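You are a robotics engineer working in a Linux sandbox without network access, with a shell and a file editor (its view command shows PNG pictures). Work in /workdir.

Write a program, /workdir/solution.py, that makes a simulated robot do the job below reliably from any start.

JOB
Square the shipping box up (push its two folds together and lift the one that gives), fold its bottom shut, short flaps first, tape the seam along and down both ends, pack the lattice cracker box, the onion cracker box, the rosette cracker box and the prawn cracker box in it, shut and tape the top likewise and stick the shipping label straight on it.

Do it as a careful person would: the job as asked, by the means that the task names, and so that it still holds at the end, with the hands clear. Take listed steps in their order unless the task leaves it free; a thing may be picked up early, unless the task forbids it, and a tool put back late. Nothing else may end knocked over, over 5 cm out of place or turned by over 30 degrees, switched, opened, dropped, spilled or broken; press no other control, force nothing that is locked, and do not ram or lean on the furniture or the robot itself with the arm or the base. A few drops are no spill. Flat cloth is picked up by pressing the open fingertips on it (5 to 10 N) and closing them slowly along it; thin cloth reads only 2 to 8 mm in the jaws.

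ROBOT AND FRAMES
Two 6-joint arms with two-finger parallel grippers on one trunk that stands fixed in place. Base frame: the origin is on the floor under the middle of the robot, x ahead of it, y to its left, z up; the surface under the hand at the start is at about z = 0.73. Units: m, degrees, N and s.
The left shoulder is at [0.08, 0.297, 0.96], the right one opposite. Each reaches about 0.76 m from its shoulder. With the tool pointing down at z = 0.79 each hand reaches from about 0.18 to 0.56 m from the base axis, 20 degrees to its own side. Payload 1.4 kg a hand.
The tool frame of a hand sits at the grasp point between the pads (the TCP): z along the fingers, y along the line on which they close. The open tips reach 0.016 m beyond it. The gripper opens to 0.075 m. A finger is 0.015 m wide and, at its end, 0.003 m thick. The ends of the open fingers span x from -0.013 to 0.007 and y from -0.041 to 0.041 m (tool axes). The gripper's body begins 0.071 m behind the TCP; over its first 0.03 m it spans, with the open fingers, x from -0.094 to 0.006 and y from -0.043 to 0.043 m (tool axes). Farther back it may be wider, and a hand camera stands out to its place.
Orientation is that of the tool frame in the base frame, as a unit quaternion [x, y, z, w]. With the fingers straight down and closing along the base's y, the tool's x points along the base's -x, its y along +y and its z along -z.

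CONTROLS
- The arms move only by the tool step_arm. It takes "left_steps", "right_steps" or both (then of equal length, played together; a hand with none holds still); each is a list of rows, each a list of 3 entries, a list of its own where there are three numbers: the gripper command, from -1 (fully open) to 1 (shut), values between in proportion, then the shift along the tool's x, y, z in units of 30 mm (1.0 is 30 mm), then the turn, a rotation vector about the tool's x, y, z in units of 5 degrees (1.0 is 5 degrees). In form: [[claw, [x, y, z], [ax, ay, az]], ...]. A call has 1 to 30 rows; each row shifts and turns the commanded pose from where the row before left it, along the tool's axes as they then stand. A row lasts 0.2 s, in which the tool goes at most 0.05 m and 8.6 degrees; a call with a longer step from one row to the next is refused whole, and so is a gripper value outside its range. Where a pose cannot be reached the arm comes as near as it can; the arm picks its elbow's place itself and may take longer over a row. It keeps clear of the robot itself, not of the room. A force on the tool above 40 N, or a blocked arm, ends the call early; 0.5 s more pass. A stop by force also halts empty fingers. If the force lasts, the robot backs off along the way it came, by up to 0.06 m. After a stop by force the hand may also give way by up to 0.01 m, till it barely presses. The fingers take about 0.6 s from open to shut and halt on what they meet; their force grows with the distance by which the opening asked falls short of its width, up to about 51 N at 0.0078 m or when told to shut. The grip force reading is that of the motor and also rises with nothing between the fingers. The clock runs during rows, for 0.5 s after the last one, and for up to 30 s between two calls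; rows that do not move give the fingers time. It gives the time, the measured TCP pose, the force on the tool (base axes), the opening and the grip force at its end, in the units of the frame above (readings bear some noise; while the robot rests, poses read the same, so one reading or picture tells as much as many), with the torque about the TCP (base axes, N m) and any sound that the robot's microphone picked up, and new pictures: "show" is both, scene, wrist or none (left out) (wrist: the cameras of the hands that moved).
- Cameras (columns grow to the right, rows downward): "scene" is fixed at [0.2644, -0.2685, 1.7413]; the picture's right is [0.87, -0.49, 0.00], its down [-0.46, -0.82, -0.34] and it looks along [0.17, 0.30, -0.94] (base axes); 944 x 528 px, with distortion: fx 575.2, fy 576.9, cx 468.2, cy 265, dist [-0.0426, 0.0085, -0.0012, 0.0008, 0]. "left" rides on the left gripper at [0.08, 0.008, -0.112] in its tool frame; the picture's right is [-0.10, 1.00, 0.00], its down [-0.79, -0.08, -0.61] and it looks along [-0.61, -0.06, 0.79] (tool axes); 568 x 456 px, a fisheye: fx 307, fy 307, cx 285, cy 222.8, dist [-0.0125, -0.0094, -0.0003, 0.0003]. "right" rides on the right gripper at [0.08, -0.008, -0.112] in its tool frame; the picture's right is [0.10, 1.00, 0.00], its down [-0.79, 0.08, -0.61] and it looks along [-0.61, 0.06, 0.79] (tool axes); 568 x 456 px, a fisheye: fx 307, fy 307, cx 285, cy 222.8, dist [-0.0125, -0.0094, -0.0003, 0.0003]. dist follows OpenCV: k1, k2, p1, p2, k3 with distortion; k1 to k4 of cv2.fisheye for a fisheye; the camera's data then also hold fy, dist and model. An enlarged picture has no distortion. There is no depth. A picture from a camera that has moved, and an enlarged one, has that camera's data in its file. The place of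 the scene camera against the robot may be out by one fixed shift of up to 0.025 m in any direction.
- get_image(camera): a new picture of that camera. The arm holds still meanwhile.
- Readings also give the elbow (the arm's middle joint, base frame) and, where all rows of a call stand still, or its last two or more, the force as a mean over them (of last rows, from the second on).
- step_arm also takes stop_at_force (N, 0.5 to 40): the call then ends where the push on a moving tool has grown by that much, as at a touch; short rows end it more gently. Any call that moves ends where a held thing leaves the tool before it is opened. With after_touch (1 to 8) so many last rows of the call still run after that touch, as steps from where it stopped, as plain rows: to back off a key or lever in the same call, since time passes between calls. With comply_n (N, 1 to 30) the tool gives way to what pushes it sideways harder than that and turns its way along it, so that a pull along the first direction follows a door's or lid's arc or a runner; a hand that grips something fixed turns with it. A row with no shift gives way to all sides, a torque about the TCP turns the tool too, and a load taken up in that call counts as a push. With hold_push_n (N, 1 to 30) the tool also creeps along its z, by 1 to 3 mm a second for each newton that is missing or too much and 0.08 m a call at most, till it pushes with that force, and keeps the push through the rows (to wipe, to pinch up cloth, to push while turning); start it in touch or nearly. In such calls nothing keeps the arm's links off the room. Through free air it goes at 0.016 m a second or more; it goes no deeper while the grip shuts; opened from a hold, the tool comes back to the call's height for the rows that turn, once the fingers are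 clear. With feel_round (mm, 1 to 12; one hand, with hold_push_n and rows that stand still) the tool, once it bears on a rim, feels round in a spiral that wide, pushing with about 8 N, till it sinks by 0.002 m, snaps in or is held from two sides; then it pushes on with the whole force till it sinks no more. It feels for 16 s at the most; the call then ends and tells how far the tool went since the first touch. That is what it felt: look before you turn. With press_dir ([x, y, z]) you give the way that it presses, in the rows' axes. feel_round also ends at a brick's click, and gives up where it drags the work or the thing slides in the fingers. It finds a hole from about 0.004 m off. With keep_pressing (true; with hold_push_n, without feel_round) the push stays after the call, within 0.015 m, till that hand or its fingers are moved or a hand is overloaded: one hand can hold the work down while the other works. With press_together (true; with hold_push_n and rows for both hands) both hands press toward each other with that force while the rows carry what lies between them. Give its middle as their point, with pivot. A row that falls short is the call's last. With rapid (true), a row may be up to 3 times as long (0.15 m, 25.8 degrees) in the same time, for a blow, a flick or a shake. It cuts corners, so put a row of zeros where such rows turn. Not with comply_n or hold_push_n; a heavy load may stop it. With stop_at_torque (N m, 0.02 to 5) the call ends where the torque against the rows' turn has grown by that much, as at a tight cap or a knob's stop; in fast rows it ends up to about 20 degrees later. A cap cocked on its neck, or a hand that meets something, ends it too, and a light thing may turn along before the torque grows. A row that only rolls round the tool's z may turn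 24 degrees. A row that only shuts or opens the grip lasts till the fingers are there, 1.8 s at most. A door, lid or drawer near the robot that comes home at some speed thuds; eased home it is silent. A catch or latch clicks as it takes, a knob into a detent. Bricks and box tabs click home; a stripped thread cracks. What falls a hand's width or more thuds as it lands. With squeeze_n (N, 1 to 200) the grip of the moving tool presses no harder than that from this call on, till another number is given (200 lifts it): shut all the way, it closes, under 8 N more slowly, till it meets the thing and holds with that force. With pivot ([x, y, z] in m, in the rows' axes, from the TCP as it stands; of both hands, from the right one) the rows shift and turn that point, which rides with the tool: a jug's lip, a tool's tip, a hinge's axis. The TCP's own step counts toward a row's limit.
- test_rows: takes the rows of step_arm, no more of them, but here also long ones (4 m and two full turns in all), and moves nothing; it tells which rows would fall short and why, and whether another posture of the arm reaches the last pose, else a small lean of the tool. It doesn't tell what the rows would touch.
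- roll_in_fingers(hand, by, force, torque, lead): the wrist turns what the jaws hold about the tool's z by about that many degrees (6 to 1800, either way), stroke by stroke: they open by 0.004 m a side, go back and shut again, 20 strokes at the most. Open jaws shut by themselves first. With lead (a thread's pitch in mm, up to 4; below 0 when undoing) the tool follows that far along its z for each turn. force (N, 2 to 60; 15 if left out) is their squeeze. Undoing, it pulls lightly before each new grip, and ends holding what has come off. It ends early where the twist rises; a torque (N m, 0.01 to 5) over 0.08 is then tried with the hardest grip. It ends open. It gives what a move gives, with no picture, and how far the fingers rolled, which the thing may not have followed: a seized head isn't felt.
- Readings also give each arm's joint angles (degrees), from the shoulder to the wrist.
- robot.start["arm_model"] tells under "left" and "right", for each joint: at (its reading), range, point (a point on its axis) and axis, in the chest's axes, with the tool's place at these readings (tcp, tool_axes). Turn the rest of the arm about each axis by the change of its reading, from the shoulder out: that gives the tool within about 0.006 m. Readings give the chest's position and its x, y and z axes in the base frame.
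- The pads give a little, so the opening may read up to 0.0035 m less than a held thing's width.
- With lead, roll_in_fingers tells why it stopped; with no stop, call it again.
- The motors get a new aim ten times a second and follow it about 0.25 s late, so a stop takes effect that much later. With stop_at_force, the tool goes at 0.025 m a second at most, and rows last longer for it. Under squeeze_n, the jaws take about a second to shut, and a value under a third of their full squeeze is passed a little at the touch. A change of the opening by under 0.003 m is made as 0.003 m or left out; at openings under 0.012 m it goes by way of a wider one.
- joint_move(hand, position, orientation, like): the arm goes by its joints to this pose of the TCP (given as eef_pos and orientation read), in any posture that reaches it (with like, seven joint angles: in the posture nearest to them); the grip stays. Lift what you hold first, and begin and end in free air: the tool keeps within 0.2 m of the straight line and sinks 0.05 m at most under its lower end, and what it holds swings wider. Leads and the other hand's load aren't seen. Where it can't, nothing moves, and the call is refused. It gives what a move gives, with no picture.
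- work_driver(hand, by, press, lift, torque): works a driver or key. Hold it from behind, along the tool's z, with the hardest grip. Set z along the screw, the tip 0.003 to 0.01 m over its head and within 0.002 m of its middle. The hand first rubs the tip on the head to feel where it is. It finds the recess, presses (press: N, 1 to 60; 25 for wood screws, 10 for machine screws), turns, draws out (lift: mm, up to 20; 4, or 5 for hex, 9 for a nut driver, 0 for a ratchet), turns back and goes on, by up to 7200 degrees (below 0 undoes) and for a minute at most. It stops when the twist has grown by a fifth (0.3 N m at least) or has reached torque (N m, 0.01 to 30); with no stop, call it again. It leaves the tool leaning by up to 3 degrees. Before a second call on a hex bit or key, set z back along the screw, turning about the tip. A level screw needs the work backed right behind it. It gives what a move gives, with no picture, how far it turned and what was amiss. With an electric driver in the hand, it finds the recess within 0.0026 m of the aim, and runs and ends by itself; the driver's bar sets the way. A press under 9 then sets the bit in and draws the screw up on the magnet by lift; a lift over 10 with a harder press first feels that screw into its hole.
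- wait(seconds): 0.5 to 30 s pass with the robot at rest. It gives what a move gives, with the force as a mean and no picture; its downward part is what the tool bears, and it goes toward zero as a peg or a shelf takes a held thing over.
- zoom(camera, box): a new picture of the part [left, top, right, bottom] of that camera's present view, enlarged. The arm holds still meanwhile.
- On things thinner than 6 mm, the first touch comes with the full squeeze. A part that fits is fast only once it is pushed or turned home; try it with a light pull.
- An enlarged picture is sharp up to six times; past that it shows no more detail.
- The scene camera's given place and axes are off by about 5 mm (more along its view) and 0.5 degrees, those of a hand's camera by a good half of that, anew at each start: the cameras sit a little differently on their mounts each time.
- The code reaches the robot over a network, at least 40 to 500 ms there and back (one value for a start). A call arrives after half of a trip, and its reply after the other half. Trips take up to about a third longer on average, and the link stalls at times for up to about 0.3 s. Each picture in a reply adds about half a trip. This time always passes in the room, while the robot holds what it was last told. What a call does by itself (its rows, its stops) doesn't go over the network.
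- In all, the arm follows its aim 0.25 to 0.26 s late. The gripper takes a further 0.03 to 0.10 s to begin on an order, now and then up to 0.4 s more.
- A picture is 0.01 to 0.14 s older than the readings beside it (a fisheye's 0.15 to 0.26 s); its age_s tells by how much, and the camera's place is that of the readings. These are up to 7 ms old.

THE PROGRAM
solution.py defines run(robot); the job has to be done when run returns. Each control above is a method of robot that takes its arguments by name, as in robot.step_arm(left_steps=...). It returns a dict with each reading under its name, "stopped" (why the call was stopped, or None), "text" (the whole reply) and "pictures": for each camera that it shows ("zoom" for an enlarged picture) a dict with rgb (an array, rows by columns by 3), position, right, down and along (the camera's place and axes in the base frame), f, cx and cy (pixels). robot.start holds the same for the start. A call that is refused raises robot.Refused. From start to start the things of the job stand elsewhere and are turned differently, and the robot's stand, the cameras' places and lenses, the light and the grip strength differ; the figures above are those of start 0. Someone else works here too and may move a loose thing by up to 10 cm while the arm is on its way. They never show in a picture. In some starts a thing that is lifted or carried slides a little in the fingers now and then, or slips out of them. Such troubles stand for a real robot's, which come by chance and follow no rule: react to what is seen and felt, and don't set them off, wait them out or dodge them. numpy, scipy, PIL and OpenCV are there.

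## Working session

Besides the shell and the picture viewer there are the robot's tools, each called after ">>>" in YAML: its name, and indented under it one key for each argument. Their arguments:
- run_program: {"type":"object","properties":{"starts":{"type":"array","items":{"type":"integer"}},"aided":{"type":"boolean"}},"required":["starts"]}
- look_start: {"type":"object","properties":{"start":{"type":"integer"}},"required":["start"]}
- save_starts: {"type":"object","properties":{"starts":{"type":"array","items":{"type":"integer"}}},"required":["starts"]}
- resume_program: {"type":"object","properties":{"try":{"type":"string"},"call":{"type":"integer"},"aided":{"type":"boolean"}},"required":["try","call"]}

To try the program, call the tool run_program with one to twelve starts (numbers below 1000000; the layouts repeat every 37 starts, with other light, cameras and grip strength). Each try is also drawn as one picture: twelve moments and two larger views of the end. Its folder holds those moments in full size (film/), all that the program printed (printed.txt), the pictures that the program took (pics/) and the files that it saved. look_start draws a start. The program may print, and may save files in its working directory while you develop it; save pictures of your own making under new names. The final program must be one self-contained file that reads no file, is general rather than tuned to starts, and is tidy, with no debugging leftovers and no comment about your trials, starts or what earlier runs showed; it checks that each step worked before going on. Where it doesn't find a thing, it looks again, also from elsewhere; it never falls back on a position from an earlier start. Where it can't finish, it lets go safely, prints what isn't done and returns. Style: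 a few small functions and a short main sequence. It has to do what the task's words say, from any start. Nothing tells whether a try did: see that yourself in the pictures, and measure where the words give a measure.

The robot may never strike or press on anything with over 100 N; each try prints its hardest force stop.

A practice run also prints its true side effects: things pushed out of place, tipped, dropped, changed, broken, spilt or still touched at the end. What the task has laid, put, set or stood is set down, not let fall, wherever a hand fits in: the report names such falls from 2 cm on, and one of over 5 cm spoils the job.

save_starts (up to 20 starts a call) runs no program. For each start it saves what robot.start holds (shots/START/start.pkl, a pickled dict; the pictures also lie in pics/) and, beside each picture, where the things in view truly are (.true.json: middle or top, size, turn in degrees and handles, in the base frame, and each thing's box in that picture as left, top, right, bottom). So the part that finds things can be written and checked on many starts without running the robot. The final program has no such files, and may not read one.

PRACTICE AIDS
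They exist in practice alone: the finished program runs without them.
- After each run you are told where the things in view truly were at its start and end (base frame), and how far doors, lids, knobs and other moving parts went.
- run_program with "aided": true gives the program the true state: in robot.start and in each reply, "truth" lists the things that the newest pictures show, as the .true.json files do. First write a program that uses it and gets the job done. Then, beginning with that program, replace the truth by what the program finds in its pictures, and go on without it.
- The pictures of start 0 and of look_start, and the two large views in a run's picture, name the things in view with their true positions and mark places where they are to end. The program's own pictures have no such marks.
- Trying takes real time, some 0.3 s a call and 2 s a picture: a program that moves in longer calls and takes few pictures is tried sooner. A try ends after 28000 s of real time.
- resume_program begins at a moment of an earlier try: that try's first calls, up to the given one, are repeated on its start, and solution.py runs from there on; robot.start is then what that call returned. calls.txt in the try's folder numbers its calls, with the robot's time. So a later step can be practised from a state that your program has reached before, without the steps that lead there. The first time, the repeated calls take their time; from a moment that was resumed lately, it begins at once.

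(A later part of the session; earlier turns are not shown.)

```bash
cd /workdir; cat src/c_vision.py src/d_scene.py
```

```text
# ---------------------------------------------------------------- seeing
# A model is an array of faces, each (middle, half side, half side), and the colour that each face has.

def ramp(v, zero, one):
    return np.clip((v - zero) / (one - zero), 0, 1)


COLOURS = dict(  # of a = ln(red / green), b = ln(green / blue) and v = ln(brightness), each less the table's
    card=lambda a, b, v: ramp(a + 0.5 * b, 0.1, 0.2) * ramp(b, -0.02, 0.06),
    table=lambda a, b, v: ramp(abs(a), 0.12, 0.08) * ramp(b - a, -0.035, -0.01) * ramp(b, 0.25, 0.15) * ramp(v, -0.9, -0.6),
    beyond=lambda a, b, v: 1 - COLOURS["table"](a, b, v),
    paper=lambda a, b, v: ramp(b - a, -0.04, -0.07) * ramp(abs(a + 0.035), 0.085, 0.05) * ramp(v, -0.8, -0.6),
    band=lambda a, b, v: ramp(b - a, -0.04, -0.08) * ramp(abs(a - 0.11), 0.24, 0.17) * ramp(b, 0.03, -0.02) * ramp(v, -1, -0.7),
    lattice=lambda a, b, v: ramp(a + b, 0.55, 0.8) * ramp(b - 0.5 * a, 0, 0.1),
    onion=lambda a, b, v: ramp(b - a, 0.2, 0.45) * ramp(a, 0, -0.1),
    rosette=lambda a, b, v: ramp(a - b, 0.3, 0.5) * ramp(b, -0.05, -0.15),
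    prawn=lambda a, b, v: ramp(-a - b, 0.35, 0.6) * ramp(b, -0.1, -0.25),
    red=lambda a, b, v: ramp(a - np.maximum(b, -2 * b), 0.3, 0.5),
    roll=lambda a, b, v: ramp(a + b, 0.4, 0.6) * ramp(b - 0.5 * a, 0, 0.1),
    dark=lambda a, b, v: ramp(v, -0.7, -1) * ramp(np.hypot(a, b), 0.27, 0.2))


def camera_pose(picture):
    u, _, v = np.linalg.svd(np.array([picture["right"], picture["down"], picture["along"]]).T)
    return pose(picture["position"], u @ v)


class View:
    """A picture, its camera's pose, how uncertain that is, and which pixels the robot leaves free."""

    def __init__(self, picture, T, spread, tone=0.):
        self.picture, self.T, self.spread = picture, T, np.repeat(spread, 3)
        logs = np.log(cv2.GaussianBlur(picture["rgb"].astype(np.float32), (0, 0), 1.1) + 4)
        self.tones = np.stack([logs[..., 0] - logs[..., 1], logs[..., 1] - logs[..., 2], logs.mean(-1)], -1) - np.float32(tone)
        self.size = np.array(logs.shape[1::-1])
        self.free = np.ones(logs.shape[:2], np.float32)

    def pixels(self, P):
        """Where points, given in the camera's frame, show in the picture."""
        p = self.picture
        k = p.get("dist", np.zeros(5))
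        if p.get("model") == "fisheye":
            r = length(P[:, :2]) + 1e-12
            t = np.arctan2(r, P[:, 2])
            xy = P[:, :2] * (t * np.polyval(np.r_[k[::-1], 1], t * t) / r)[:, None]
        else:
            xy = np.clip(P[:, :2] / np.maximum(P[:, 2:], 1e-3), -1.6, 1.6)
            r = (xy * xy).sum(1, keepdims=True)
            xy = xy * (1 + k[0] * r + k[1] * r * r + 2 * xy @ [[k[3]], [k[2]]]) + r * [k[3], k[2]]
        return xy * [p["f"], p.get("fy", p["f"])] + [p["cx"], p["cy"]]

    def hide(self, points):
        P = place(inverse(self.T), points)
        P = P[P[:, 2] > 0.1 * length(P)]
        if len(P) > 2:
            cv2.fillConvexPoly(self.free, cv2.convexHull(self.pixels(P).astype(np.int32)), 0)

    def hide_arm(self, arm, own):
        """Marks what an arm covers; of the camera's own arm, the gripper and the rim of the lens."""
        centres, radii = arm.spheres()
        parts = [range(18), (18, 19, 22, 23), (20, 21), (24, 25, 26), range(26, 31)] * (not own) + [range(31, len(radii))]
        ball = unit(grid(*[(-1, 1e-3, 1)] * 3))
        for part in map(list, parts):
            self.hide((centres[part, None] + (radii[part, None, None] + 0.012 * (not own)) * ball).reshape(-1, 3))
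        if own:
            gap = arm.width / 2
            hulls = [[(x, side * y, z) for back, z, thick in ((-0.015, 0.018, 0.006), (-0.055, -0.025, 0.014), (-0.094, -0.07, 0.03))
                      for x in (0.009, back) for y in (gap - 0.003, gap + thick)] for side in (1, -1)]
            for P in map(np.array, hulls + [grid((0.008, -0.094), (-0.05, 0.05), (-0.069, -0.11))]):
                self.hide(place(self.T @ inverse(arm.mount), ((2 * P[:, None] + P) / 3).reshape(-1, 3)))
            v, u = np.indices(self.free.shape)
            self.free *= np.hypot(u - self.picture["cx"], v - self.picture["cy"]) < 295

    def colour(self, name):
        return COLOURS[name](*np.moveaxis(self.tones, -1, 0)).astype(np.float32)

    def usable(self, colours):
        """Dark pixels count as hidden by the robot unless something dark is sought."""
        return self.free if "dark" in colours else self.free * (1 - self.colour("dark"))

    def layers(self, colours):
        return [self.colour(name) for name in colours] + [self.tones[..., 2].copy(), self.usable(colours)]


def moved(T, faces):
    out = faces @ T[:3, :3].T
    out[:, 0] += T[:3, 3]
    return out


def first_hit(faces, rays):
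    """For each ray from the origin, the face that it meets first, or -1."""
    k = np.linalg.inv(faces.transpose(0, 2, 1) + 1e-9 * EYE) @ rays.T
    inside = (np.abs(k[:, 1:]) < k[:, :1]).all(1)
    return np.where(inside.any(0), np.where(inside, k[:, 0], 0).argmax(0), -1)


def border(faces, step):
    """Points round each face: its number, the weights of its three rows, and the row that runs along there."""
    rows = []
    for (k, face), i, side in itertools.product(enumerate(faces), (1, 2), (-1, 1)):
        n = int(np.clip(2 * length(face[i]) / step, 2, 24))
        along = np.c_[(np.arange(n) + 0.5) / n * 2 - 1, np.full(n, side)]
        rows.append(np.c_[np.full(n, k), np.ones(n), np.roll(along, i - 1, 1), np.full(n, i)])
    rows = np.vstack(rows)
    return rows[:, 0].astype(int), rows[:, 1:4], rows[:, 4].astype(int)


class Edges:
    """The borders of a model that one view shows, and how their pixels move with the model's parameters."""

    def __init__(self, view, shapes, step, colour, spacing):
        faces = shapes[0]
        k, weights, row = border(faces, spacing)
        P, along = np.einsum("ni,nij->nj", weights, faces[k]), unit(faces[k, row])
        inward = unit(np.cross(P, along))
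        inward *= 0.0015 * np.sign(((faces[k, 0] - P) * inward).sum(1, keepdims=True))
        uv = view.pixels(P)
        seen = (first_hit(faces, P + inward) == k) & (P[:, 2] > 0.02) & ((uv > 2) & (uv < view.size - 3)).all(1)
        k, weights, P, along, inward, uv = (v[seen] for v in (k, weights, P, along, inward, uv))
        behind = first_hit(faces, P - inward)
        self.view, self.uv, self.face, self.colour = view, uv, k, colour[k]
        self.outline = (behind < 0) | (colour[behind] != colour[k])
        normal = unit((view.pixels(P + 1e-3 * along) - uv)[:, ::-1] * [1, -1] + 1e-12)
        across = ((view.pixels(P + inward) - uv) * normal).sum(1)
        self.normal, self.scale = normal * np.sign(across)[:, None], np.abs(across) / 0.0015 + 1
        self.motion = np.stack([(view.pixels(np.einsum("ni,nij->nj", weights, s[k])) - uv) / step for s in shapes[1:]], -1)
        self.slope = np.einsum("ni,nip->np", self.normal, self.motion)

    def strength(self, uv, layers, gap):
        """How much the pixels uv look like these borders."""
        def sample(p):
            p = np.clip(p, 0, self.view.size - 1).astype(np.float32)
            values = np.array([cv2.remap(layer, p, None, cv2.INTER_LINEAR) for layer in layers])
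            return np.take_along_axis(values, self.colour[None, None], 0)[0], values[-2], values[-1]

        (inside, light, free), (outside, shade, free_too) = sample(uv + gap * self.normal), sample(uv - gap * self.normal)
        crease = 0.4 * inside * np.minimum(np.abs(light - shade) / 0.15, 1)
        return np.minimum(free, free_too) * np.where(self.outline, inside - outside, crease)


class Fit:
    """Fits shape(x), an array of faces, to views, starting at most reach off.

    Leaves x, the nudges of the cameras, the covariance of both, how many points of the outline were found,
    and their share of those that should have been.
    """

    def __init__(self, shape, colours, guess, spread, views, reach=0.02, spacing=0.012):
        self.shape, self.views, self.spacing, self.n = shape, views, spacing, len(guess)
        names = sorted(set(colours))
        self.colour = np.array([names.index(name) for name in colours])
        self.guess = np.r_[guess, np.zeros(6 * len(views))]
        self.spread = np.concatenate([spread] + [view.spread for view in views])
        self.state, self.information = np.zeros(len(self.guess)), np.eye(len(self.guess))
        self.layers = {view: view.layers(names) for view in views}
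        while reach > 0.002:
            self.scatter(reach)
            reach *= 0.55
        for window in (0.005, 0.004, 0.003, 0.002):
            self.polish(window)
        values = self.guess + self.state * self.spread
        self.x, self.nudges = values[:self.n], values[self.n:].reshape(-1, 6)
        self.covariance = np.linalg.inv(self.information) * np.outer(self.spread, self.spread)

    def edges(self):
        values = self.guess + self.spread * (self.state + 1e-3 * np.eye(len(self.state) + 1, len(self.state), -1))
        shapes = [self.shape(v[:self.n]) for v in values[:self.n + 1]]
        found = []
        for i, view in enumerate(self.views):
            own = self.n + 6 * i + np.arange(6)
            eyes = [inverse(nudged(view.T, values[j, own])) for j in np.r_[0, own + 1]]
            edge = Edges(view, [moved(eyes[0], s) for s in shapes] + [moved(eye, shapes[0]) for eye in eyes[1:]],
                         1e-3, self.colour, self.spacing)
            columns = np.eye(len(self.state))[np.r_[np.arange(self.n), own]]
            edge.motion, edge.slope = edge.motion @ columns, edge.slope @ columns
            found += [edge] * (len(edge.uv) > 3)
        return found

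    def scatter(self, reach):
        """Tries random changes of about this size on blurred pictures and keeps the best."""
        edges = self.edges()
        if not edges:
            return
        slope = np.vstack([e.slope / e.scale[:, None] for e in edges])
        stiffness, modes = np.linalg.eigh(slope.T @ slope / len(slope) * 4 / reach ** 2)
        modes = modes / np.sqrt(1 + np.abs(stiffness)) * (stiffness > 0.05)
        gaps = [max(1.2, 0.3 * reach * np.median(e.scale)) for e in edges]
        blurred = [[cv2.GaussianBlur(m, (0, 0), 0.7 * gap) for m in self.layers[e.view]] for e, gap in zip(edges, gaps)]
        best = np.zeros(len(self.state))
        for size in (1, 0.6, 0.35):
            tries = best + size * RANDOM.normal(size=(300, len(best))) @ modes.T * (np.arange(300) > 0)[:, None]
            score = sum(e.strength(e.uv + np.moveaxis(e.motion @ tries.T, -1, 0), layers, gap).sum(1)
                        for e, layers, gap in zip(edges, blurred, gaps))
            best = tries[np.argsort(0.004 * len(slope) * ((self.state + tries) ** 2).sum(1) - score)[:8]].mean(0)
        self.state += best

    def polish(self, window):
        """Pulls each border point to the strongest edge beside it, by weighted least squares."""
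        self.information, pull = np.eye(len(self.state)), -self.state
        self.hits, self.sought = np.zeros((2, len(self.colour)))
        for e in self.edges():
            offsets = np.linspace(-1, 1, 25)[:, None] * np.maximum(window * e.scale, 2)
            strength = e.strength(e.uv + offsets[..., None] * e.normal, self.layers[e.view], 1.5)
            peak = np.maximum(strength - 0.7 * strength.max(0), 0) + 1e-9
            offset, noise = (peak * offsets).sum(0) / peak.sum(0), 0.7 + 0.001 * e.scale
            weight = np.maximum(strength.max(0), 0) / (1 + (offset / noise / 1.5) ** 2) / noise ** 2 / 3
            self.information += e.slope.T @ (weight[:, None] * e.slope)
            pull = pull + e.slope.T @ (weight * offset)
            u, v = np.clip(e.uv + np.array([[[-3]], [[3]]]) * e.normal, 0, e.view.size - 1).astype(int).T
            counts = e.outline & (self.layers[e.view][-1][v, u].min(1) > 0.5)
            np.add.at(self.sought, e.face, counts)
            np.add.at(self.hits, e.face, counts & (strength.max(0) > 0.3))
        self.state += np.linalg.solve(self.information, pull)
        self.share = self.hits.sum() / (self.sought.sum() + 5)


def search(views, model, z, spots, penalty=1., samples=120):
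    """The spot at which the model's colours, seen from above, match the views best, and the mean match."""
    faces, colours = model
    area, eye, cell, corner = length(np.cross(faces[:, 1], faces[:, 2])), np.array([-0.1, 0.01, 2]), 0.004, [-0.3, -1.2]
    k = RANDOM.choice(len(faces), 3000, p=area / area.sum())
    P = np.einsum("ni,nij->nj", np.c_[np.ones(len(k)), RANDOM.uniform(-1, 1, (len(k), 2))], faces[k])
    top = np.flatnonzero(first_hit(moved(pose(-eye), faces), P - eye) == k)[:samples]
    groups = [(colours[face], round(height / 0.03)) for face, height in zip(k[top], P[top, 2])]
    cells, total = grid(range(400), range(500), [0]) * cell + (corner + [0]), np.zeros(len(spots))
    for group in sorted(set(groups)):
        Q, match = P[top][[g == group for g in groups]], 0
        for view in views:
            C = place(inverse(view.T), cells + (z + Q[:, 2].mean()) * Z)
            uv = np.where(C[:, 2:] > 0.3 * length(C)[:, None], view.pixels(C), -9).astype(np.float32)
            evidence = ((1 + penalty) * view.colour(group[0]) - penalty) * view.usable(colours)
            match = match + cv2.remap(evidence, uv.reshape(400, 500, 2), None, cv2.INTER_LINEAR)
        match = cv2.GaussianBlur(np.clip(match, -1, 1), (0, 0), 1.0)
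        ij = np.round((spin(2, spots[:, 2])[:, :2, :2] @ Q[:, :2].T + (spots[:, :2] - corner)[..., None]) / cell).astype(int)
        total += match[np.clip(ij[:, 0], 0, 399), np.clip(ij[:, 1], 0, 499)].sum(1)
    return spots[total.argmax()], total.max() / len(top)


# ---------------------------------------------------------------- the things' shapes

def brick(half, centre=(0, 0, 0)):
    H = np.diag(half)
    return np.array([[s * H[i] + centre, H[i - 1], H[i - 2]] for i in range(3) for s in (1, -1)])


def sheet(x, y, half_x, half_y, z=0.):
    return np.array([[(x, y, z), half_x * X, half_y * Y]])


def disc(centre, radius):
    return np.array([[centre + 1e-6 * k * Z, radius * toward(30 * k), 0.268 * radius * toward(30 * k + 90)] for k in range(6)])


def model(*parts):
    return np.vstack([faces for faces, _ in parts]), [colour for faces, colour in parts for _ in faces]


def carton(shear=90, upper=(0, 0, 0, 0), lower=(0, 0, 0, 0)):
    """The box's faces: for the left, right, near and far wall in turn, the wall, its upper and its lower flap."""
    across, faces = toward(shear), []
    walls = ((-0.111 * X, -across, 0.081, 0.047), (0.111 * X, across, 0.081, 0.047),
             (-0.081 * across, X, 0.111, 0.051), (0.081 * across, -X, 0.111, 0.051))
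    for (middle, run, half, hinge), *angles in zip(walls, upper, lower):
        faces.append([middle, half * run, hinge * Z])
        for end, (along, inward, _) in zip((Z, -Z), toward(angles)):
            out = 0.04 * (along * end + inward * np.cross(Z, run))
            faces.append([middle + hinge * end + out, (half - 0.003) * run, out])
    return np.array(faces)


def cracker_model(colour):
    return model((np.delete(brick((0.0425, 0.027, 0.019)), 4, 0), colour), (sheet(0, -0.0065, 0.0425, 0.0205, 0.019), colour),
                 (sheet(0, 0.0205, 0.0425, 0.0065, 0.019), "band"))


def rim(x, y):
    return np.vstack([sheet(s * x, 0, 0.03, y) for s in (1, -1)] + [sheet(0, s * y, x, 0.03) for s in (1, -1)])


CRACKERS = ("lattice", "onion", "rosette", "prawn")
HUB, ROLLER = np.array([0.1225, 0.022, 0]), np.array([0.229, -0.036, 0])
DRUM = np.array([[HUB + 0.054 * toward(a), 0.0145 * toward(a + 90), 0.025 * Z] for a in range(0, 360, 30)])
LEAF = 0.149 * spin(1, 27)[:, 2]
LYING = pose(R=spin(0, 90))
TABLE_RIM = model((rim(0.33, 0.57), "table"), (rim(0.39, 0.63), "beyond"))
THINGS = dict(  # model, height of its frame, and the middle and half sizes of the room that it takes
    table=(model((sheet(0, 0, 0.362, 0.603), "table")), TABLE, (0, 0, -0.02), (0.36, 0.6, 0.02)),
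    leaflet=(model(([[LEAF, 0.21 * Y, LEAF]], "paper")), TABLE, (0.1, 0, 0.13), (0.105, 0.215, 0.14)),
    flat=(model((moved(LYING, carton(2)), "card")), 0.7365, (0, 0, 0), (0.192, 0.13, 0.006)),
    label=(model((sheet(0, 0, 0.057, 0.038), "paper"), (brick((0.055, 0.06, 0.037), (0.03, 0, -0.038)), "dark")),
           0.805, (0.015, 0, -0.037), (0.073, 0.061, 0.038)),
    gun=(model((brick((0.064, 0.012, 0.016)), "red"), (disc(HUB + 0.026 * Z, 0.036), "red"),
               (disc(HUB + 0.025 * Z, 0.054), "roll"), (DRUM, "roll")), 0.759, (0.09, 0.012, 0), (0.156, 0.066, 0.03)),
    **{name: (cracker_model(name), 0.749, (0, 0, 0), (0.0425, 0.027, 0.019)) for name in CRACKERS})


# ---------------------------------------------------------------- what is where

class Scene:
    """The cameras' calibration and the frames of the things on the table."""

    def __init__(self, rig):
        self.rig, self.at, self.home, self.tone, self.box = rig, {}, {}, {}, None
        self.eye, self.eye_spread = camera_pose(rig.robot.start["pictures"]["scene"]), (0.5, 0.012)

    def blocks(self, *but):
        """The room that the things and the two walls beside the table take."""
        blocks = [(T @ pose(THINGS[name][2]), np.array(THINGS[name][3]))
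                  for name, T in self.at.items() if name not in but + ("table",)]
        walls = [((0, 0.72, 0.5), (1.5, 0.1, 1)), ((0.48, 0, 0.5), (0.1, 1.5, 1))] * ("table" in self.at)
        blocks += self.box.blocks() if self.box and "box" not in but else []
        return blocks + [(self.at["table"] @ pose(p), np.array(half)) for p, half in walls]

    def rate(self, frames, outline, goals, but=()):
        """Scores frames of a thing by its room on the table and by how easy the hands' goals at it are.

        A goal may hold several poses, of which the easiest counts.
        """
        blocks, P = self.blocks(*but), place(frames, outline) * [1, 1, 0] + 0.75 * Z
        inside = -block_gap(P, 0, (self.at["table"], np.array([0.362, 0.603, 1])))
        score = 500 * np.min([block_gap(P, 0, block) for block in blocks] + [inside + 0.03], (0, 2))
        for arm, goal in goals:
            good = score > -10
            score[good] = np.minimum(score[good], arm.ease(frames[good, None], goal, blocks, 0.04).max(-1))
        return score

    def views(self, target):
        """Pictures from the scene camera and from each hand whose camera faces the target."""
        arms = [arm for arm in self.rig.arms if unit(place(inverse(arm.pose @ arm.mount), target))[2] > 0.6]
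        return [self.view(arm) for arm in [None] + arms]

    def transit(self, arm, goal, width=None, but=(), **options):
        self.rig.transit(arm, goal, self.blocks(*but), width, **options)

    def view(self, arm=None, spread=(0.6, 0.0025)):
        """A new picture from a hand's camera or, with no arm, from the scene camera."""
        name = arm.name if arm else "scene"
        picture = self.rig.robot.get_image(camera=name)["pictures"][name]
        view = View(picture, arm.pose @ arm.mount if arm else self.eye, spread if arm else self.eye_spread, self.tone.get(name, 0.))
        for each in self.rig.arms:
            view.hide_arm(each, each is arm)
        return view

    def balance(self, name, views):
        """Takes the tone of the bare table as a camera's zero."""
        tones = []
        for view in views:
            uv = view.pixels(place(inverse(view.T), grid(np.arange(0.36, 0.62, 0.005), np.arange(-0.5, 0.2, 0.005), [TABLE])))
            u, v = uv[((uv > 0) & (uv < view.size)).all(1)].astype(int).T
            tones += list(view.tones[v, u][view.free[v, u] > 0.5])
        tones = np.array([t for t in tones if t[1] - t[0] > 0.05])
        check(len(tones) > 100, "the %s camera does not show the table" % name)
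        self.tone[name] = np.median(tones[tones[:, 2] > np.percentile(tones[:, 2], 90) - 0.3], 0)
        for view in views:
            view.tones -= self.tone[name]

    def everywhere(self, name):
        """The spots on the table at which a thing may lie."""
        if name == "leaflet":
            spots = grid(np.arange(-0.05, 0.19, 0.015), np.arange(-0.3, 0.3, 0.015), range(-25, 26, 5))
        else:
            step, turn = dict(flat=(0.025, 10), gun=(0.018, 9)).get(name, (0.014, 24))
            spots = grid(np.arange(-0.38, 0.3, step), np.arange(-0.6, 0.6, step), range(-180, 180, turn))
        return np.c_[place(self.at["table"], spots * [1, 1, 0])[:, :2], spots[:, 2] + heading_of(self.at["table"])]

    def find(self, name, views, spots=None):
        """Looks for a thing at the spots, or all over the table, and notes its frame if it shows well enough."""
        (faces, colours), z = THINGS[name][:2]
        penalty, reach = (0.6, 0.035) if name == "leaflet" else (1, 0.012)
        spot, _ = search(views, (faces, colours), z, self.everywhere(name) if spots is None else spots, penalty)
        near = grid(*[np.linspace(-1, 1, 7)] * 3) * [0.018, 0.018, 15]
        spot, match = search(views, (faces, colours), z, spot + np.vstack([near, near + [0, 0, 180 * (name in CRACKERS)]]), penalty)
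        fit = Fit(lambda x: moved(level(x, z), faces), colours, spot, (0.02, 0.02, 15), views, reach, 0.008)
        if match < 0.25 or fit.share < 0.5 or fit.covariance[2, 2] > 2 ** 2:
            return False
        self.at[name] = level(fit.x, z)
        if name == "flat" and self.slit_shade(views, 1) > self.slit_shade(views, -1):
            self.at[name] = level(fit.x + [0, 0, 180], z)
        return True

    def recheck(self, name):
        """Looks at a thing again before it is touched, and returns how far it is from where it was."""
        before = self.at[name]
        views = self.views(before[:3, 3])
        near = grid(*[np.linspace(-1, 1, 5)] * 3) * [0.015, 0.015, 8] + spot_of(before)
        around = grid(*[np.arange(-0.13, 0.13, 0.013)] * 2, range(-180, 180, 12)) + spot_of(before)
        self.find(name, views, near) or self.find(name, views, around) or self.seek(name)
        return apart(self.at[name], before)

    def slit_shade(self, views, side):
        """How dark it is where the flat box's upper flaps would part; that is nearer to the fold that stays down."""
        shade = 0
        for view in views:
            lines = grid(np.arange(0.018, 0.043, 0.002) * side, np.r_[-0.12:-0.06:0.01, 0.07:0.13:0.01], [0.002])
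            u, v = np.clip(view.pixels(place(inverse(view.T) @ self.at["flat"], lines)), 0, view.size - 1).astype(int).T
            light, seen = view.tones[v, u, 2].reshape(13, -1), (view.free[v, u] > 0.5).reshape(13, -1).all(0)
            shade += ((light.max(0) - light.min(0)) * seen).sum()
        return shade

    def find_table(self, view):
        """Finds the table, and from its known size the scene camera's height and tilt."""
        spot, match = search([view], TABLE_RIM, TABLE, grid(np.arange(0.3, 0.85, 0.02), np.arange(-0.55, 0.1, 0.02), range(-60, 20, 3)), 1, 400)
        faces, colours = THINGS["table"][0]
        fit = Fit(lambda x: moved(level(x, TABLE), faces), colours, spot, (0.04, 0.04, 4), [view], 0.04, 0.02)
        check(fit.share > 0.4, "the table was not found")
        self.at["table"] = level(fit.x, TABLE)

    def whole(self, names):
        """A model of the named things as they stand."""
        return model(*[(moved(self.at[n], faces[None]), colour) for n in names for faces, colour in zip(*THINGS[n][0])])

    def refine(self, views):
        """Fits all known things to the views at once; the first view is the scene camera's, which is corrected too."""
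        names = list(self.at)
        fit = Fit(lambda x: np.vstack([moved(level(spot, THINGS[n][1]), THINGS[n][0][0]) for n, spot in zip(names, x.reshape(-1, 3))]),
                  self.whole(names)[1], np.concatenate([spot_of(self.at[n]) for n in names]), (0.02, 0.02, 5) * len(names), views, 0)
        self.at = {n: level(spot, THINGS[n][1]) for n, spot in zip(names, fit.x.reshape(-1, 3))}
        self.eye = views[0].T = nudged(views[0].T, fit.nudges[0])

    def postures(self, arm, count, targets):
        """Unlike poses of a hand from which its camera shows the targets."""
        share = RANDOM.uniform(size=(6, 3000))
        R = down(arm.side * (45 - 135 * share[0]), 65 * share[1]) @ spin(2, 220 * share[2] - 110)
        T = pose(np.c_[0.15 + 0.4 * share[3], arm.side * (0.55 * share[4] - 0.1), 0.9 + 0.12 * share[5]], R)
        rays = unit(place(inverse(T @ arm.mount), np.array(targets)))
        T = T[(arm.margin(T) > 10) & (rays[..., 2].min(-1) > 0.7) & (rays[..., 1].max(-1) < 0.25)]
        T = T[arm.clearance(T, self.blocks(), OPEN, self.rig.other(arm).spheres(), 0.8) > 0.05]
        check(len(T), "the %s hand has no room to look" % arm.name)
        q, chosen = arm.ik(T), [0]
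        while len(chosen) < count:
            chosen.append(length(q[:, None] - q[chosen]).min(1).argmax())
        return T[sorted(set(chosen), key=lambda i: q[i, 5])]

    def calibrate(self, shots):
        """Finds the joints' offsets, the cameras' seats and the scene camera's place from hand pictures of known things."""
        faces, colours = self.whole([n for n in self.at if n != "leaflet"])
        spread = np.r_[([2] * 5 + [3] + [0.3] * 3 + [0.003] * 3) * 2, 0.012, 0.012, 0.4]
        seats, z = {arm: arm.mount for arm in self.rig.arms}, np.zeros(27)

        def predicted(z, arm, q):
            own = (z * spread)[12 * (arm.side < 0):][:12]
            return inverse(level((z * spread)[24:], 0)) @ arm.fk(q + own[:6]) @ seats[arm] @ nudged(pose(), own[6:])

        for reach, start in ((0.04, (3, 0.012)), (0.012, (1, 0.005))):
            sights = []
            for arm, q, view in shots:
                view.T, view.spread = predicted(z, arm, q), np.repeat(start, 3)
                fit = Fit(lambda x: faces, colours, [], [], [view], reach, 0.02)
                weight = np.linalg.cholesky(np.linalg.inv(fit.covariance + np.diag(np.repeat((0.35, 0.0015), 3) ** 2))).T
                sights += [(arm, q, nudged(view.T, fit.nudges[0]), weight)] * bool(fit.share > 0.55)
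            z = least_squares(lambda z: np.concatenate([z] + [w @ difference(predicted(z, arm, q), T) for arm, q, T, w in sights]),
                              z, loss="soft_l1", f_scale=1.5, max_nfev=10).x
        world = level((z * spread)[24:], 0)
        self.eye, self.at = world @ self.eye, {name: world @ T for name, T in self.at.items()}
        for arm, q, view in shots:
            view.T, view.spread = world @ predicted(z, arm, q), np.repeat((0.6, 0.0025), 3)
        for arm, own in zip(self.rig.arms, (z * spread)[:24].reshape(2, 12)):
            check(sum(sight[0] is arm for sight in sights) > 1, "the %s camera does not show the things" % arm.name)
            arm.offset, arm.mount = own[:6], seats[arm] @ nudged(pose(), own[6:])
            arm.q, arm.aim = arm.q + arm.offset, arm.fk(arm.ik(arm.aim) + arm.offset)

    def park(self, arm):
        """Folds an arm up out of the way."""
        goal = arm.fk(np.array([5 if arm.side > 0 else -65, -35, 110, 65, 90, 0]))
        self.rig.transit(arm, goal, self.blocks() + [(pose((0.5, 0, TABLE)), np.array([1, 1, 0.085]))] * ("flat" not in self.at))

    def watch(self, arm):
        """Takes a hand aside, to where its camera overlooks the work."""
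        self.transit(arm, pose((0.31, 0.36 * arm.side - 0.06, 0.98), down(-50 * arm.side, 12)))

    def survey(self):
        """Finds everything, and calibrates the arms and cameras on the way."""
        for arm in self.rig.arms:
            self.park(arm)
        overview = self.view()
        self.balance("scene", [overview])
        self.find_table(overview)
        for name in list(THINGS)[1:]:
            self.find(name, [overview])
        self.refine([overview])
        self.eye_spread, shots = (0.08, 0.001), []
        centre = self.at["flat"][:3, 3] if "flat" in self.at else place(self.at["table"], (-0.2, 0, 0))
        for arm in self.rig.arms:
            targets = [centre, place(self.at["table"], (-0.2, 0.3 * arm.side if arm.side > 0 else 0.1, 0))]
            for T in self.postures(arm, 6, targets):
                self.rig.transit(arm, T, self.blocks() + [(pose((0.5, 0, TABLE)), np.array([1, 1, 0.085]))])
                self.rig.grip(arm, OPEN, 1)
                shots.append((arm, arm.q, self.view(arm)))
            self.balance(arm.name, [view for owner, _, view in shots if owner is arm])
            self.park(arm)
        self.calibrate(shots)
        overview.T, overview.spread = self.eye, np.repeat(self.eye_spread, 3)
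        views = [overview] + [view for _, _, view in shots]
        for name in sorted(set(THINGS) - set(self.at)):
            self.find(name, views) or self.seek(name)
        self.refine(views)
        self.home = dict(self.at)

    def seek(self, name):
        """Looks for a thing again, from the scene camera and with the hands over one part of the table after another."""
        for arm, across in ((self.rig.right, -0.4), (self.rig.left, 0.4), (self.rig.right, -0.1), (self.rig.left, 0.1)):
            if len(arm.held) == 0:
                views = []
                for T in self.postures(arm, 2, [place(self.at["table"], (-0.2, across, 0))]):
                    self.rig.transit(arm, T, self.blocks(name))
                    views.append(self.view(arm))
                self.park(arm)
                if self.find(name, views + [self.view()]):
                    return
        raise Trouble("the %s was not found" % name)
```

```bash
cd /workdir; cat src/e_poses.py src/f_box.py
```

```text
# ---------------------------------------------------------------- hand poses in the box's frame
# Side 1 is the left hand and the left end of the box, side -1 the right.

STANDING, UPRIGHT = 0.861, 0.786
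LID = 0.055


def inward(side):
    return 90 - 90 * side


def flap_grip(side, wall, angle=0., along=0.065, pitch=40):
    """A grip on the near (-1) or far (1) upper flap, by the end on this side."""
    hinge = pose((0, 0.082 * wall, 0.051), spin(0, wall * angle))
    return hinge @ pose((-side * along, 0, 0.06), down(inward(side), pitch))


def end_grip(side, angle=0.):
    """A grip on the very end of the far flap, which leaves the box's top free."""
    return flap_grip(side, 1, angle, 0.092, 74)


def on_flap(heading, angle, reach, aside, lean, tilt=0.):
    """Fingertips on the outside of the upper flap that folds toward the heading."""
    hinge = (-0.11, 0, 0.047) if heading % 180 == 0 else (-0.082, 0, 0.051)
    point = spin(2, heading) @ (hinge + spin(1, angle) @ [-0.002, 0, reach])
    return tip_at(point + aside, spin(0, tilt) @ down(heading, lean), np.interp(angle, (30, 90), (SLANTED_EDGE, STRAIGHT_EDGE)))


def on_short_flap(side, angle, aside=0.):
    """Two fingertips, which take a short flap down into the box."""
    stages = (0, 45, 80, 100, 140, 165)
    reach, y, lean, tilt = (np.interp(angle, stages, values) for values in (
        (0.062, 0.067, 0.063, 0.061, 0.058, 0.058), (aside, 0.6 * aside, 0, 0.004, 0.012, 0.012),
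        (28, 36, 38, 38, 24, 10), (12, 12, 7, 7, 12, 12)))
    return on_flap(inward(side), angle, reach, y * Y, lean, tilt)


def holding_short_flap(angle):
    """The right hand's shut fingers, which keep to the near half of their flap."""
    reach, y, lean = (np.interp(angle, (0, 45, 60, 95), values) for values in (
        (0.062, 0.067, 0.065, 0.054), (0, 0, -0.009, -0.02), (30, 38, 40, 48)))
    return on_flap(180, angle, reach, y * Y, lean)


def on_near_flap(angle):
    reach, x, lean = (np.interp(angle, (0, 50, 85), values) for values in ((0.062, 0.065, 0.056), (0, 0, 0.04), (22, 38, 40)))
    return on_flap(90, angle, reach, x * X, lean)


def on_far_flap(angle, width):
    """The left hand's far finger on the far flap; its other finger comes down on the near flap."""
    reach = np.interp(angle, (30, 90), (0.064, 0.06)) * toward(angle)
    return tip_at((-0.055, 0.082 - reach[1] - width / 2, 0.053 + reach[0]), down(0, 45), 0.003)


def on_right_wall(shear):
    return tip_at((0.112, -0.08, 0.022) + 0.125 * toward(shear), down(172, 60), SLANTED_EDGE)


def on_lid(z):
    """The left hand flat on the far flap, out of the tape gun's way."""
    return tip_at((-0.02, 0.058, LID + z), down(-55, 72), STRAIGHT_EDGE)


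def rolling(x, z, tilt, y=0.):
    """The gun's frame with its roller at x, y and z over the lid, and the handle leading to the left by tilt."""
    R = spin(1, -tilt) @ np.array([[0, 1, 0], [0, 0, -1], [-1, 0, 0]])
    return pose(np.array([x, y, LID + z]) - R @ ROLLER, R)


def in_box(x, y, z, lean=0.):
    """The left hand with a cracker box whose middle is at x, y, z."""
    return pose((x, y, z), spin(0, lean)) @ CRACKER_GRIP


def clamp(side, roll):
    """Shut fingers on a long wall, opposite the frame's origin; roll is their direction about the y axis."""
    e, d = -side * Y, -spin(1, roll)[:, 2]
    return tip_at(-0.082 * e, frame(0.9 * e + 0.44 * d, 0.9 * d - 0.44 * e), SLANTED_EDGE)


def at_fold(side, x):
    """In the flat box's frame: shut fingers on the table beside a fold, in two slants to choose from."""
    return tip_at((-side * x, -0.01, -0.0065), spin(0, (15, 28)) @ spin(1, -side * (16 + 2 * side)) @ down(90), STRAIGHT_EDGE)


def pressing(arm, P):
    """In the base frame: fingertips on points, leaning as their distance from the shoulder asks."""
    d = P - arm.axis
    pitch = np.interp(length(d[..., :2]), (0.3, 0.6, 0.7), (5, 35, 55))
    return tip_at(P, down(np.degrees(np.arctan2(d[..., 1], d[..., 0])), pitch), STRAIGHT_EDGE)


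def flat_hand(pitch, roll=1):
    """Fingers that point along x and close vertically."""
    return down(0, pitch) @ spin(2, 90 * roll)


LIFTING_GRIP = flap_grip(1, 1, 0, 0.05, 45)
SCOOP = [shifted(pose((0, 0.082, 0.131), spin(0, -33)) @ pose((0, -0.082, -0.131)) @ LIFTING_GRIP, d)
         for d in ((0, 0.008, 0.032), (0, 0, 0), (0, 0.005, 0), (-0.03, 0.12, -0.03))]
CRACKER_GRIP = pose((0.018, 0, 0.003), down(0, 43))
TAPING_GRIP = pose((0.04, 0, -0.004), down(180, -10))

# ---------------------------------------------------------------- the shipping box

FOOTPRINT = grid((-0.11, -0.04, 0.04, 0.11), (-0.08, 0, 0.08), [0])
LEFT, RIGHT, NEAR, FAR = range(4)


def skew(shear, wall):
    """From the middle of a sheared box to the frame that fits its near (-1) or far (1) wall."""
    return pose(0.081 * wall * (toward(shear) - Y))


def best_frame(scene, z, liked, turns, goals, outline=FOOTPRINT, but=(), enough=14):
    """A frame for the box at which the goals are easy, as near to the liked spot as may be, and its score."""
    spots = grid(np.arange(0.26, 0.6, 0.012), np.arange(-0.34, 0.12, 0.012), liked[2] + np.array(turns))
    frames = level(spots, z)
    score = scene.rate(frames, outline, goals, but + ("box",))
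    best = (np.minimum(score, enough) - length((spots - liked) * [25, 25, 0.12])).argmax()
    return frames[best], score[best]


class Box:
    """The opened box: the frame of its middle, its shear, and the angles of its upper and lower flaps."""

    def __init__(self, scene, T, shear):
        self.scene, self.rig, self.T, self.shear = scene, scene.rig, T, shear
        self.upper, self.lower = np.zeros((2, 4))
        self.grip = None
        scene.box = self

    @property
    def empty(self):
        return self.lower.max() < 45

    def wall(self, wall):
        return self.T @ skew(self.shear, wall)

    def faces(self):
        return carton(self.shear, self.upper, self.lower)

    def blocks(self):
        return [(pose(middle, frame(np.cross(a, b), a)), np.array([length(a), length(b), 0.002]))
                for middle, a, b in moved(self.T, self.faces())]

    def fit(self, views, lost, reach, shear, bend):
        """Fits the frame, the shear and the upper flaps to views; returns the share of the outline that shows."""
        if lost:
            spots = grid(*[np.arange(-0.14, 0.14, 0.013)] * 2, range(-40, 41, 8)) + self.T[:3, 3] * [1, 1, 0]
            spot, _ = search(views, model((moved(pose(R=self.T[:3, :3]), self.faces()), "card")), self.T[2, 3], spots)
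            self.T, reach = level(spot, self.T[2, 3]) @ pose(R=self.T[:3, :3]), 0.02
        near = self.wall(-1)
        fit = Fit(lambda x: moved(nudged(near, x[:6]) @ skew(x[6], 1), carton(x[6], x[7:], self.lower)), ["card"] * 12,
                  np.r_[np.zeros(6), self.shear, self.upper],
                  np.r_[1, 1, 400 * reach, reach, reach, 0.003, shear, np.broadcast_to(bend, 4)], views, reach)
        self.shear, self.upper = fit.x[6], fit.x[7:]
        self.T = nudged(near, fit.x[:6] * [0, 0, 1, 1, 1, 0]) @ skew(self.shear, 1)
        return fit.share

    def look(self, reach=0.015, shear=2, bend=5, or_else=()):
        """Corrects what is known of the box from pictures, and returns how far it is from where it was.

        or_else lists other states that it may be in.
        """
        views, before, tried = self.scene.views(self.T[:3, 3]), self.T, []
        for lost in (False, True):
            for state in ({}, *or_else):
                box = copy.copy(self)
                vars(box).update(state)
                tried.append((box.fit(views, lost, reach, shear, bend) - 0.04 * (lost + bool(state)), box))
            share, box = max(tried, key=lambda pair: pair[0])
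            if share > (0.45 if lost else 0.58):
                vars(self).update(vars(box))
                return length(self.T[:3, 3] - before[:3, 3])
        raise Trouble("the box is not where it should be")

    def take(self, arm, wall, grip):
        """Grips the near or far upper flap; grip gives the hand's pose for the flap's angle."""
        def goal():
            return self.wall(wall) @ grip(self.upper[FAR if wall > 0 else NEAR])

        for _ in range(4):
            away = self.way_off(arm, goal())
            self.scene.transit(arm, shifted(goal(), away), 0.06)
            if self.look() > 0.02:
                continue
            self.rig.settle({arm: shifted(goal(), 0.6 * away)}, tries=1)
            self.rig.settle({arm: goal()})
            self.rig.grip(arm, 0, 4, squeeze_n=200)
            if arm.width > 0.001:
                return self.hold(arm, wall)
            self.leave(arm)
        raise Trouble("the %s hand got no grip on the flap" % arm.name)

    def hold(self, arm, wall):
        self.grip = arm, wall, inverse(self.wall(wall)) @ arm.pose

    def leave(self, arm):
        self.rig.grip(arm, 0.052, 2)
        self.rig.go({arm: shifted(arm.pose, self.way_off(arm, arm.pose))}, speed=0.02)

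    def way_off(self, arm, T):
        """The shift that takes open fingers off a flap: back along them as far as the arm can, else out past its edge."""
        ways = np.array([(0.07, 0.035), (0.04, 0.05), (0.015, 0.06), (-0.005, 0.07)]) @ [-T[:3, 2], self.T[:3, 2]]
        return arm.easiest(pose(), shifted(T, ways), self.scene.blocks("box"))[0][:3, 3] - T[:3, 3]

    def carry(self, goal, lift=0.006):
        """Takes the box by the flap that is held to a new frame, with its lowest edge lift above the table."""
        arm, wall, grip = self.grip
        grip, faces = skew(self.shear, wall) @ grip, self.faces()
        corners = (grid([1], (-1, 1), (-1, 1)) @ faces).reshape(-1, 3)
        way = [blend(self.T, goal, share) for share in np.linspace(0, 1, 7)]
        way = [raised(B, TABLE + lift - place(B, corners)[:, 2].min()) for B in way]
        arm.carry(None, 1.2, inverse(grip)[:3, 3])
        for stage in (way[:3], way[3:5], way[5:]):
            self.rig.go({arm: [B @ grip for B in stage]}, learn=0.6, speed=0.015, turn=5)
        arm.carry(None)
        self.rig.settle({arm: goal @ grip}, learn=0.6)
        check(arm.width > 0.001, "the box slipped out of the %s hand" % arm.name)
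        self.T = raised(goal, 0)


def next_slide(scene, F, goal, outline, points):
    """The best stage on the way from frame F to the goal, and the points at which the hands press for that."""
    rig, blocks = scene.rig, scene.blocks("box")
    way = spot_of(goal) - spot_of(F)
    way[2] = wrapped(way[2])
    steps = np.vstack([way, grid(*[np.arange(-0.12, 0.13, 0.02)] * 2, range(-36, 37, 9))])
    frames = level(spot_of(F) + steps * np.linspace(0, 1, 4)[:, None, None], F[2, 3])
    room = np.array([scene.rate(stage, outline, [], ("box",)) for stage in frames])
    fine = (room.min(0) > min(2, room[0, 0] - 3)) & (np.abs(steps) < (0.15, 0.15, 46)).all(1)
    for i in np.argsort(length((steps - way) * [1, 1, 0.003]) + ~fine)[:200]:
        P = place(frames[:, i], points)
        easy = [np.minimum(arm.ease(pose(), pressing(arm, P), blocks, 0.02).min(0), 10) for arm in rig.arms]
        score = np.minimum(easy[0][:, None], easy[1]) * ((P[:, :, None, 1] - P[:, None, :, 1]).min(0) > 0.115)
        if score.max() > 4:
            pair = np.unravel_index((score + 15 * length(points[:, None] - points) * (score > 4)).argmax(), score.shape)
            return frames[1:, i], dict(zip(rig.arms, points[list(pair)]))
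    raise Trouble("the box cannot be slid to where it is needed")


def slide(box, liked, turns, goals, outline, points, lying=pose()):
    """Slides the flat or the closed box, under two pressing hands, to where the goals at it are easy."""
    scene, rig = box.scene, box.rig
    goal, best = best_frame(scene, box.T[2, 3], liked, turns, goals, outline, enough=12)

    def hands(F, z=0., force=0.):
        return {arm: (raised(pressing(arm, place(F, point)), z), -force * Z) for arm, point in chosen.items()}

    for _ in range(7):
        F = box.T @ inverse(lying)
        if scene.rate(F[None], outline, goals, ("box",))[0] > min(7, best - 3) or apart(F, goal) < 0.018:
            return
        frames, chosen = next_slide(scene, F, goal, outline, points)
        for arm, (T, _) in hands(F, 0.015).items():
            scene.transit(arm, backed(T, 0.03), 0.02)
        if box.look(0.015, 0.1, 0.1) > 0.02:
            continue
        rig.go(hands(box.T @ inverse(lying), 0.015), speed=0.015)
        rig.go(hands(box.T @ inverse(lying), 0, 5), learn=0.6, touching=rig.arms, speed=0.007)
        for F in frames:
            rig.go(hands(F, 0, 5), learn=0.6, touching=rig.arms, speed=0.01)
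        box.T = F @ lying
        for _ in range(4):
            box.look(0.025, 0.1, 0.1)
            lack = difference(frames[-1] @ lying, box.T)
            if apart(frames[-1] @ lying, box.T) < 0.01 or length(lack[3:]) > 0.05:
                break
            F = nudged(F, lack)
            rig.go(hands(F, 0, 5), learn=0.3, touching=rig.arms, speed=0.007)
            box.T = nudged(box.T, lack / 2)
        rig.go({arm: [arm.pose, backed(arm.pose, 0.06)] for arm in rig.arms}, speed=0.015)
        box.look(0.02, 0.1, 0.1)


# ---------------------------------------------------------------- squaring up

FLAT_OUTLINE = grid(np.linspace(-0.19, 0.19, 7), np.linspace(-0.13, 0.13, 5), [0])
PRISED = pose((-0.02, 0, 0)) @ LYING @ skew(2, -1) @ skew(25, 1)


def opening_goals(rig):
    return [(rig.left, (at_fold(1, 0.214), 20 * X - 6 * Z)), (rig.right, at_fold(-1, 0.22)),
            (rig.right, shifted(at_fold(-1, 0.06), 0.16 * Z))] + [(rig.left, PRISED @ skew(25, 1) @ T) for T in SCOOP]


def prise(box):
    """Pushes the flat box's two folds together and lifts the right one, so that the box stays a little open."""
    scene, rig, (left, right) = box.scene, box.rig, box.rig.arms
    F = box.T @ inverse(LYING)
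    pin, pusher = (arm.easiest(F, at_fold(arm.side, 0.217), scene.blocks("box"), 0)[0] for arm in rig.arms)
    scene.transit(left, F @ raised(pin, 0.05), 0)
    scene.transit(right, F @ raised(pusher, 0.05), 0)
    if box.look(0.015, 0.1, 0.1) > 0.02:
        return
    F = box.T @ inverse(LYING)
    rig.settle({left: raised(pin, 0.02), right: raised(pusher, 0.02)}, F)
    rig.go({left: raised(pin, -0.014), right: raised(pusher, -0.014)}, F, speed=0.005)
    pin, pusher = (pose((inverse(F) @ arm.pose)[:3, 3], T[:3, :3]) for arm, T in ((left, pin), (right, pusher)))

    def push(stages):
        """Stages are the force and the height of the right hand; returns how far that is from where it landed."""
        rig.go({left: [(pin, 0.9 * max(force, 3) * X - 6 * Z) for force, _ in stages],
                right: [(shifted(pusher, (x + 0.016 * (force == 0), 0, z)), -force * X) for force, z in stages]}, F, speed=0.01)
        return (inverse(F) @ right.pose - pusher)[[0, 2], 3]

    rig.go({left: [(pin, -6 * Z), (pin, 3 * X - 6 * Z)], right: [raised(pusher, 0.008), shifted(pusher, (-0.075, 0, 0.006))]}, F, speed=0.012)
    x, bias = (inverse(F) @ right.pose - pusher)[[0, 2], 3] - [0, 0.006]
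    for height in (0.007, 0.005, 0.009, 0.003, 0.006, 0.008):
        for _ in range(4):
            reached, z = push([(0, height - bias), (4, height - bias)])
            bias += z - height
            if abs(z - height) < 0.001:
                break
        x = reached
        if x - push([(10, height), (12, height + 0.025), (26, height + 0.03), (24, height + 0.07)])[0] > 0.025:
            arc = [shifted(pusher, (x - 0.162, 0, 0) + 0.162 * toward(angle)[[0, 2, 1]]) for angle in (55, 80, 60, 45, 28)]
            rig.go({left: (pin, 4 * X - 6 * Z), right: [(T, -4 * X) for T in arc[:2]] + arc[2:]}, F, speed=0.015)
            break
        push([(12, height), (0, height)])
    rig.go({left: [pin, shifted(pin, (-0.02, 0, 0.1))], right: shifted(inverse(F) @ right.pose, (0.03, 0, 0.05))}, F, speed=0.015)
    box.look(0.02, 6, 2, [dict(T=F @ PRISED, shear=25)])


def unfold(box):
    for _ in range(6):
        x, y, heading = spot_of(box.T)
        slide(box, (x, y, np.clip(wrapped(heading + 90), -20, 15) - 90), range(-42, 43, 6), opening_goals(box.rig),
              FLAT_OUTLINE, grid((-0.15, -0.08, 0.08, 0.15), (-0.08, 0, 0.08), [0.004]), LYING)
        prise(box)
        if box.shear > 12:
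            return
        box.shear, box.upper, box.T = 2, np.zeros(4), level(spot_of(box.T), THINGS["flat"][1]) @ LYING
    raise Trouble("the flat box would not open")


def stand_up(box):
    """Takes the lying box by the flap on top and stands it on its top flaps."""
    scene, rig, left = box.scene, box.rig, box.rig.left
    grip = LIFTING_GRIP
    scene.watch(rig.right)
    goal, _ = best_frame(scene, STANDING, (0.44, -0.08, -70), range(-30, 61, 10),
                         [(left, raised(skew(42, 1) @ grip, z)) for z in (0, 0.05)] + [(left, skew(42, -1) @ flap_grip(1, -1))],
                         FOOTPRINT @ [X, toward(42), Z])
    for _ in range(3):
        scene.transit(left, raised(box.wall(1) @ SCOOP[0], 0.05), 0.064)
        if box.look(0.015, 4, 2) < 0.02:
            break
    for T in SCOOP[:2]:
        rig.settle({left: T}, box.wall(1))
    left.jaws = 0
    rig.go({left: SCOOP[2]}, box.wall(1), hold=5, squeeze_n=6)
    rig.go({left: SCOOP[3]}, box.wall(1), speed=0.012)
    rig.grip(left, 0, squeeze_n=200)
    check(left.width > 0.001, "the left hand got no grip on the flap")
    box.shear, box.grip = 42, (left, 1, grip)
    box.T = left.pose @ inverse(skew(42, 1) @ grip)
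    box.carry(goal, 0.03)
    box.leave(left)
    box.look(0.02, 10)


def square(box):
    """Bends the walls' creases past square, so that they spring back by little."""
    rig, (left, right), B = box.rig, box.rig.arms, box.wall(-1)
    held, start = inverse(B) @ left.pose, shifted(on_right_wall(box.shear), 0.05 * X)
    lifted = [raised(on_right_wall(shear), 0.025) for shear in (60, 85, 100, 114, 95, 75, 60)]
    box.scene.transit(right, B @ raised(start, 0.025), 0)
    rig.settle({left: raised(held, 0.025)}, B)
    rig.go({right: lifted[:3]}, B, speed=0.015)
    rig.settle({left: raised(held, 0.025), right: lifted[3]}, B)
    rig.go({left: raised(held, 0.025), right: lifted[4:]}, B, speed=0.015)
    rig.settle({left: raised(held, -0.003), right: shifted(lifted[-1], 0.03 * X)}, B)
    box.shear, box.T = 68, B @ skew(68, 1)
    box.look(0.015, 8)
    check(box.shear > 52, "the box did not stay square")
```

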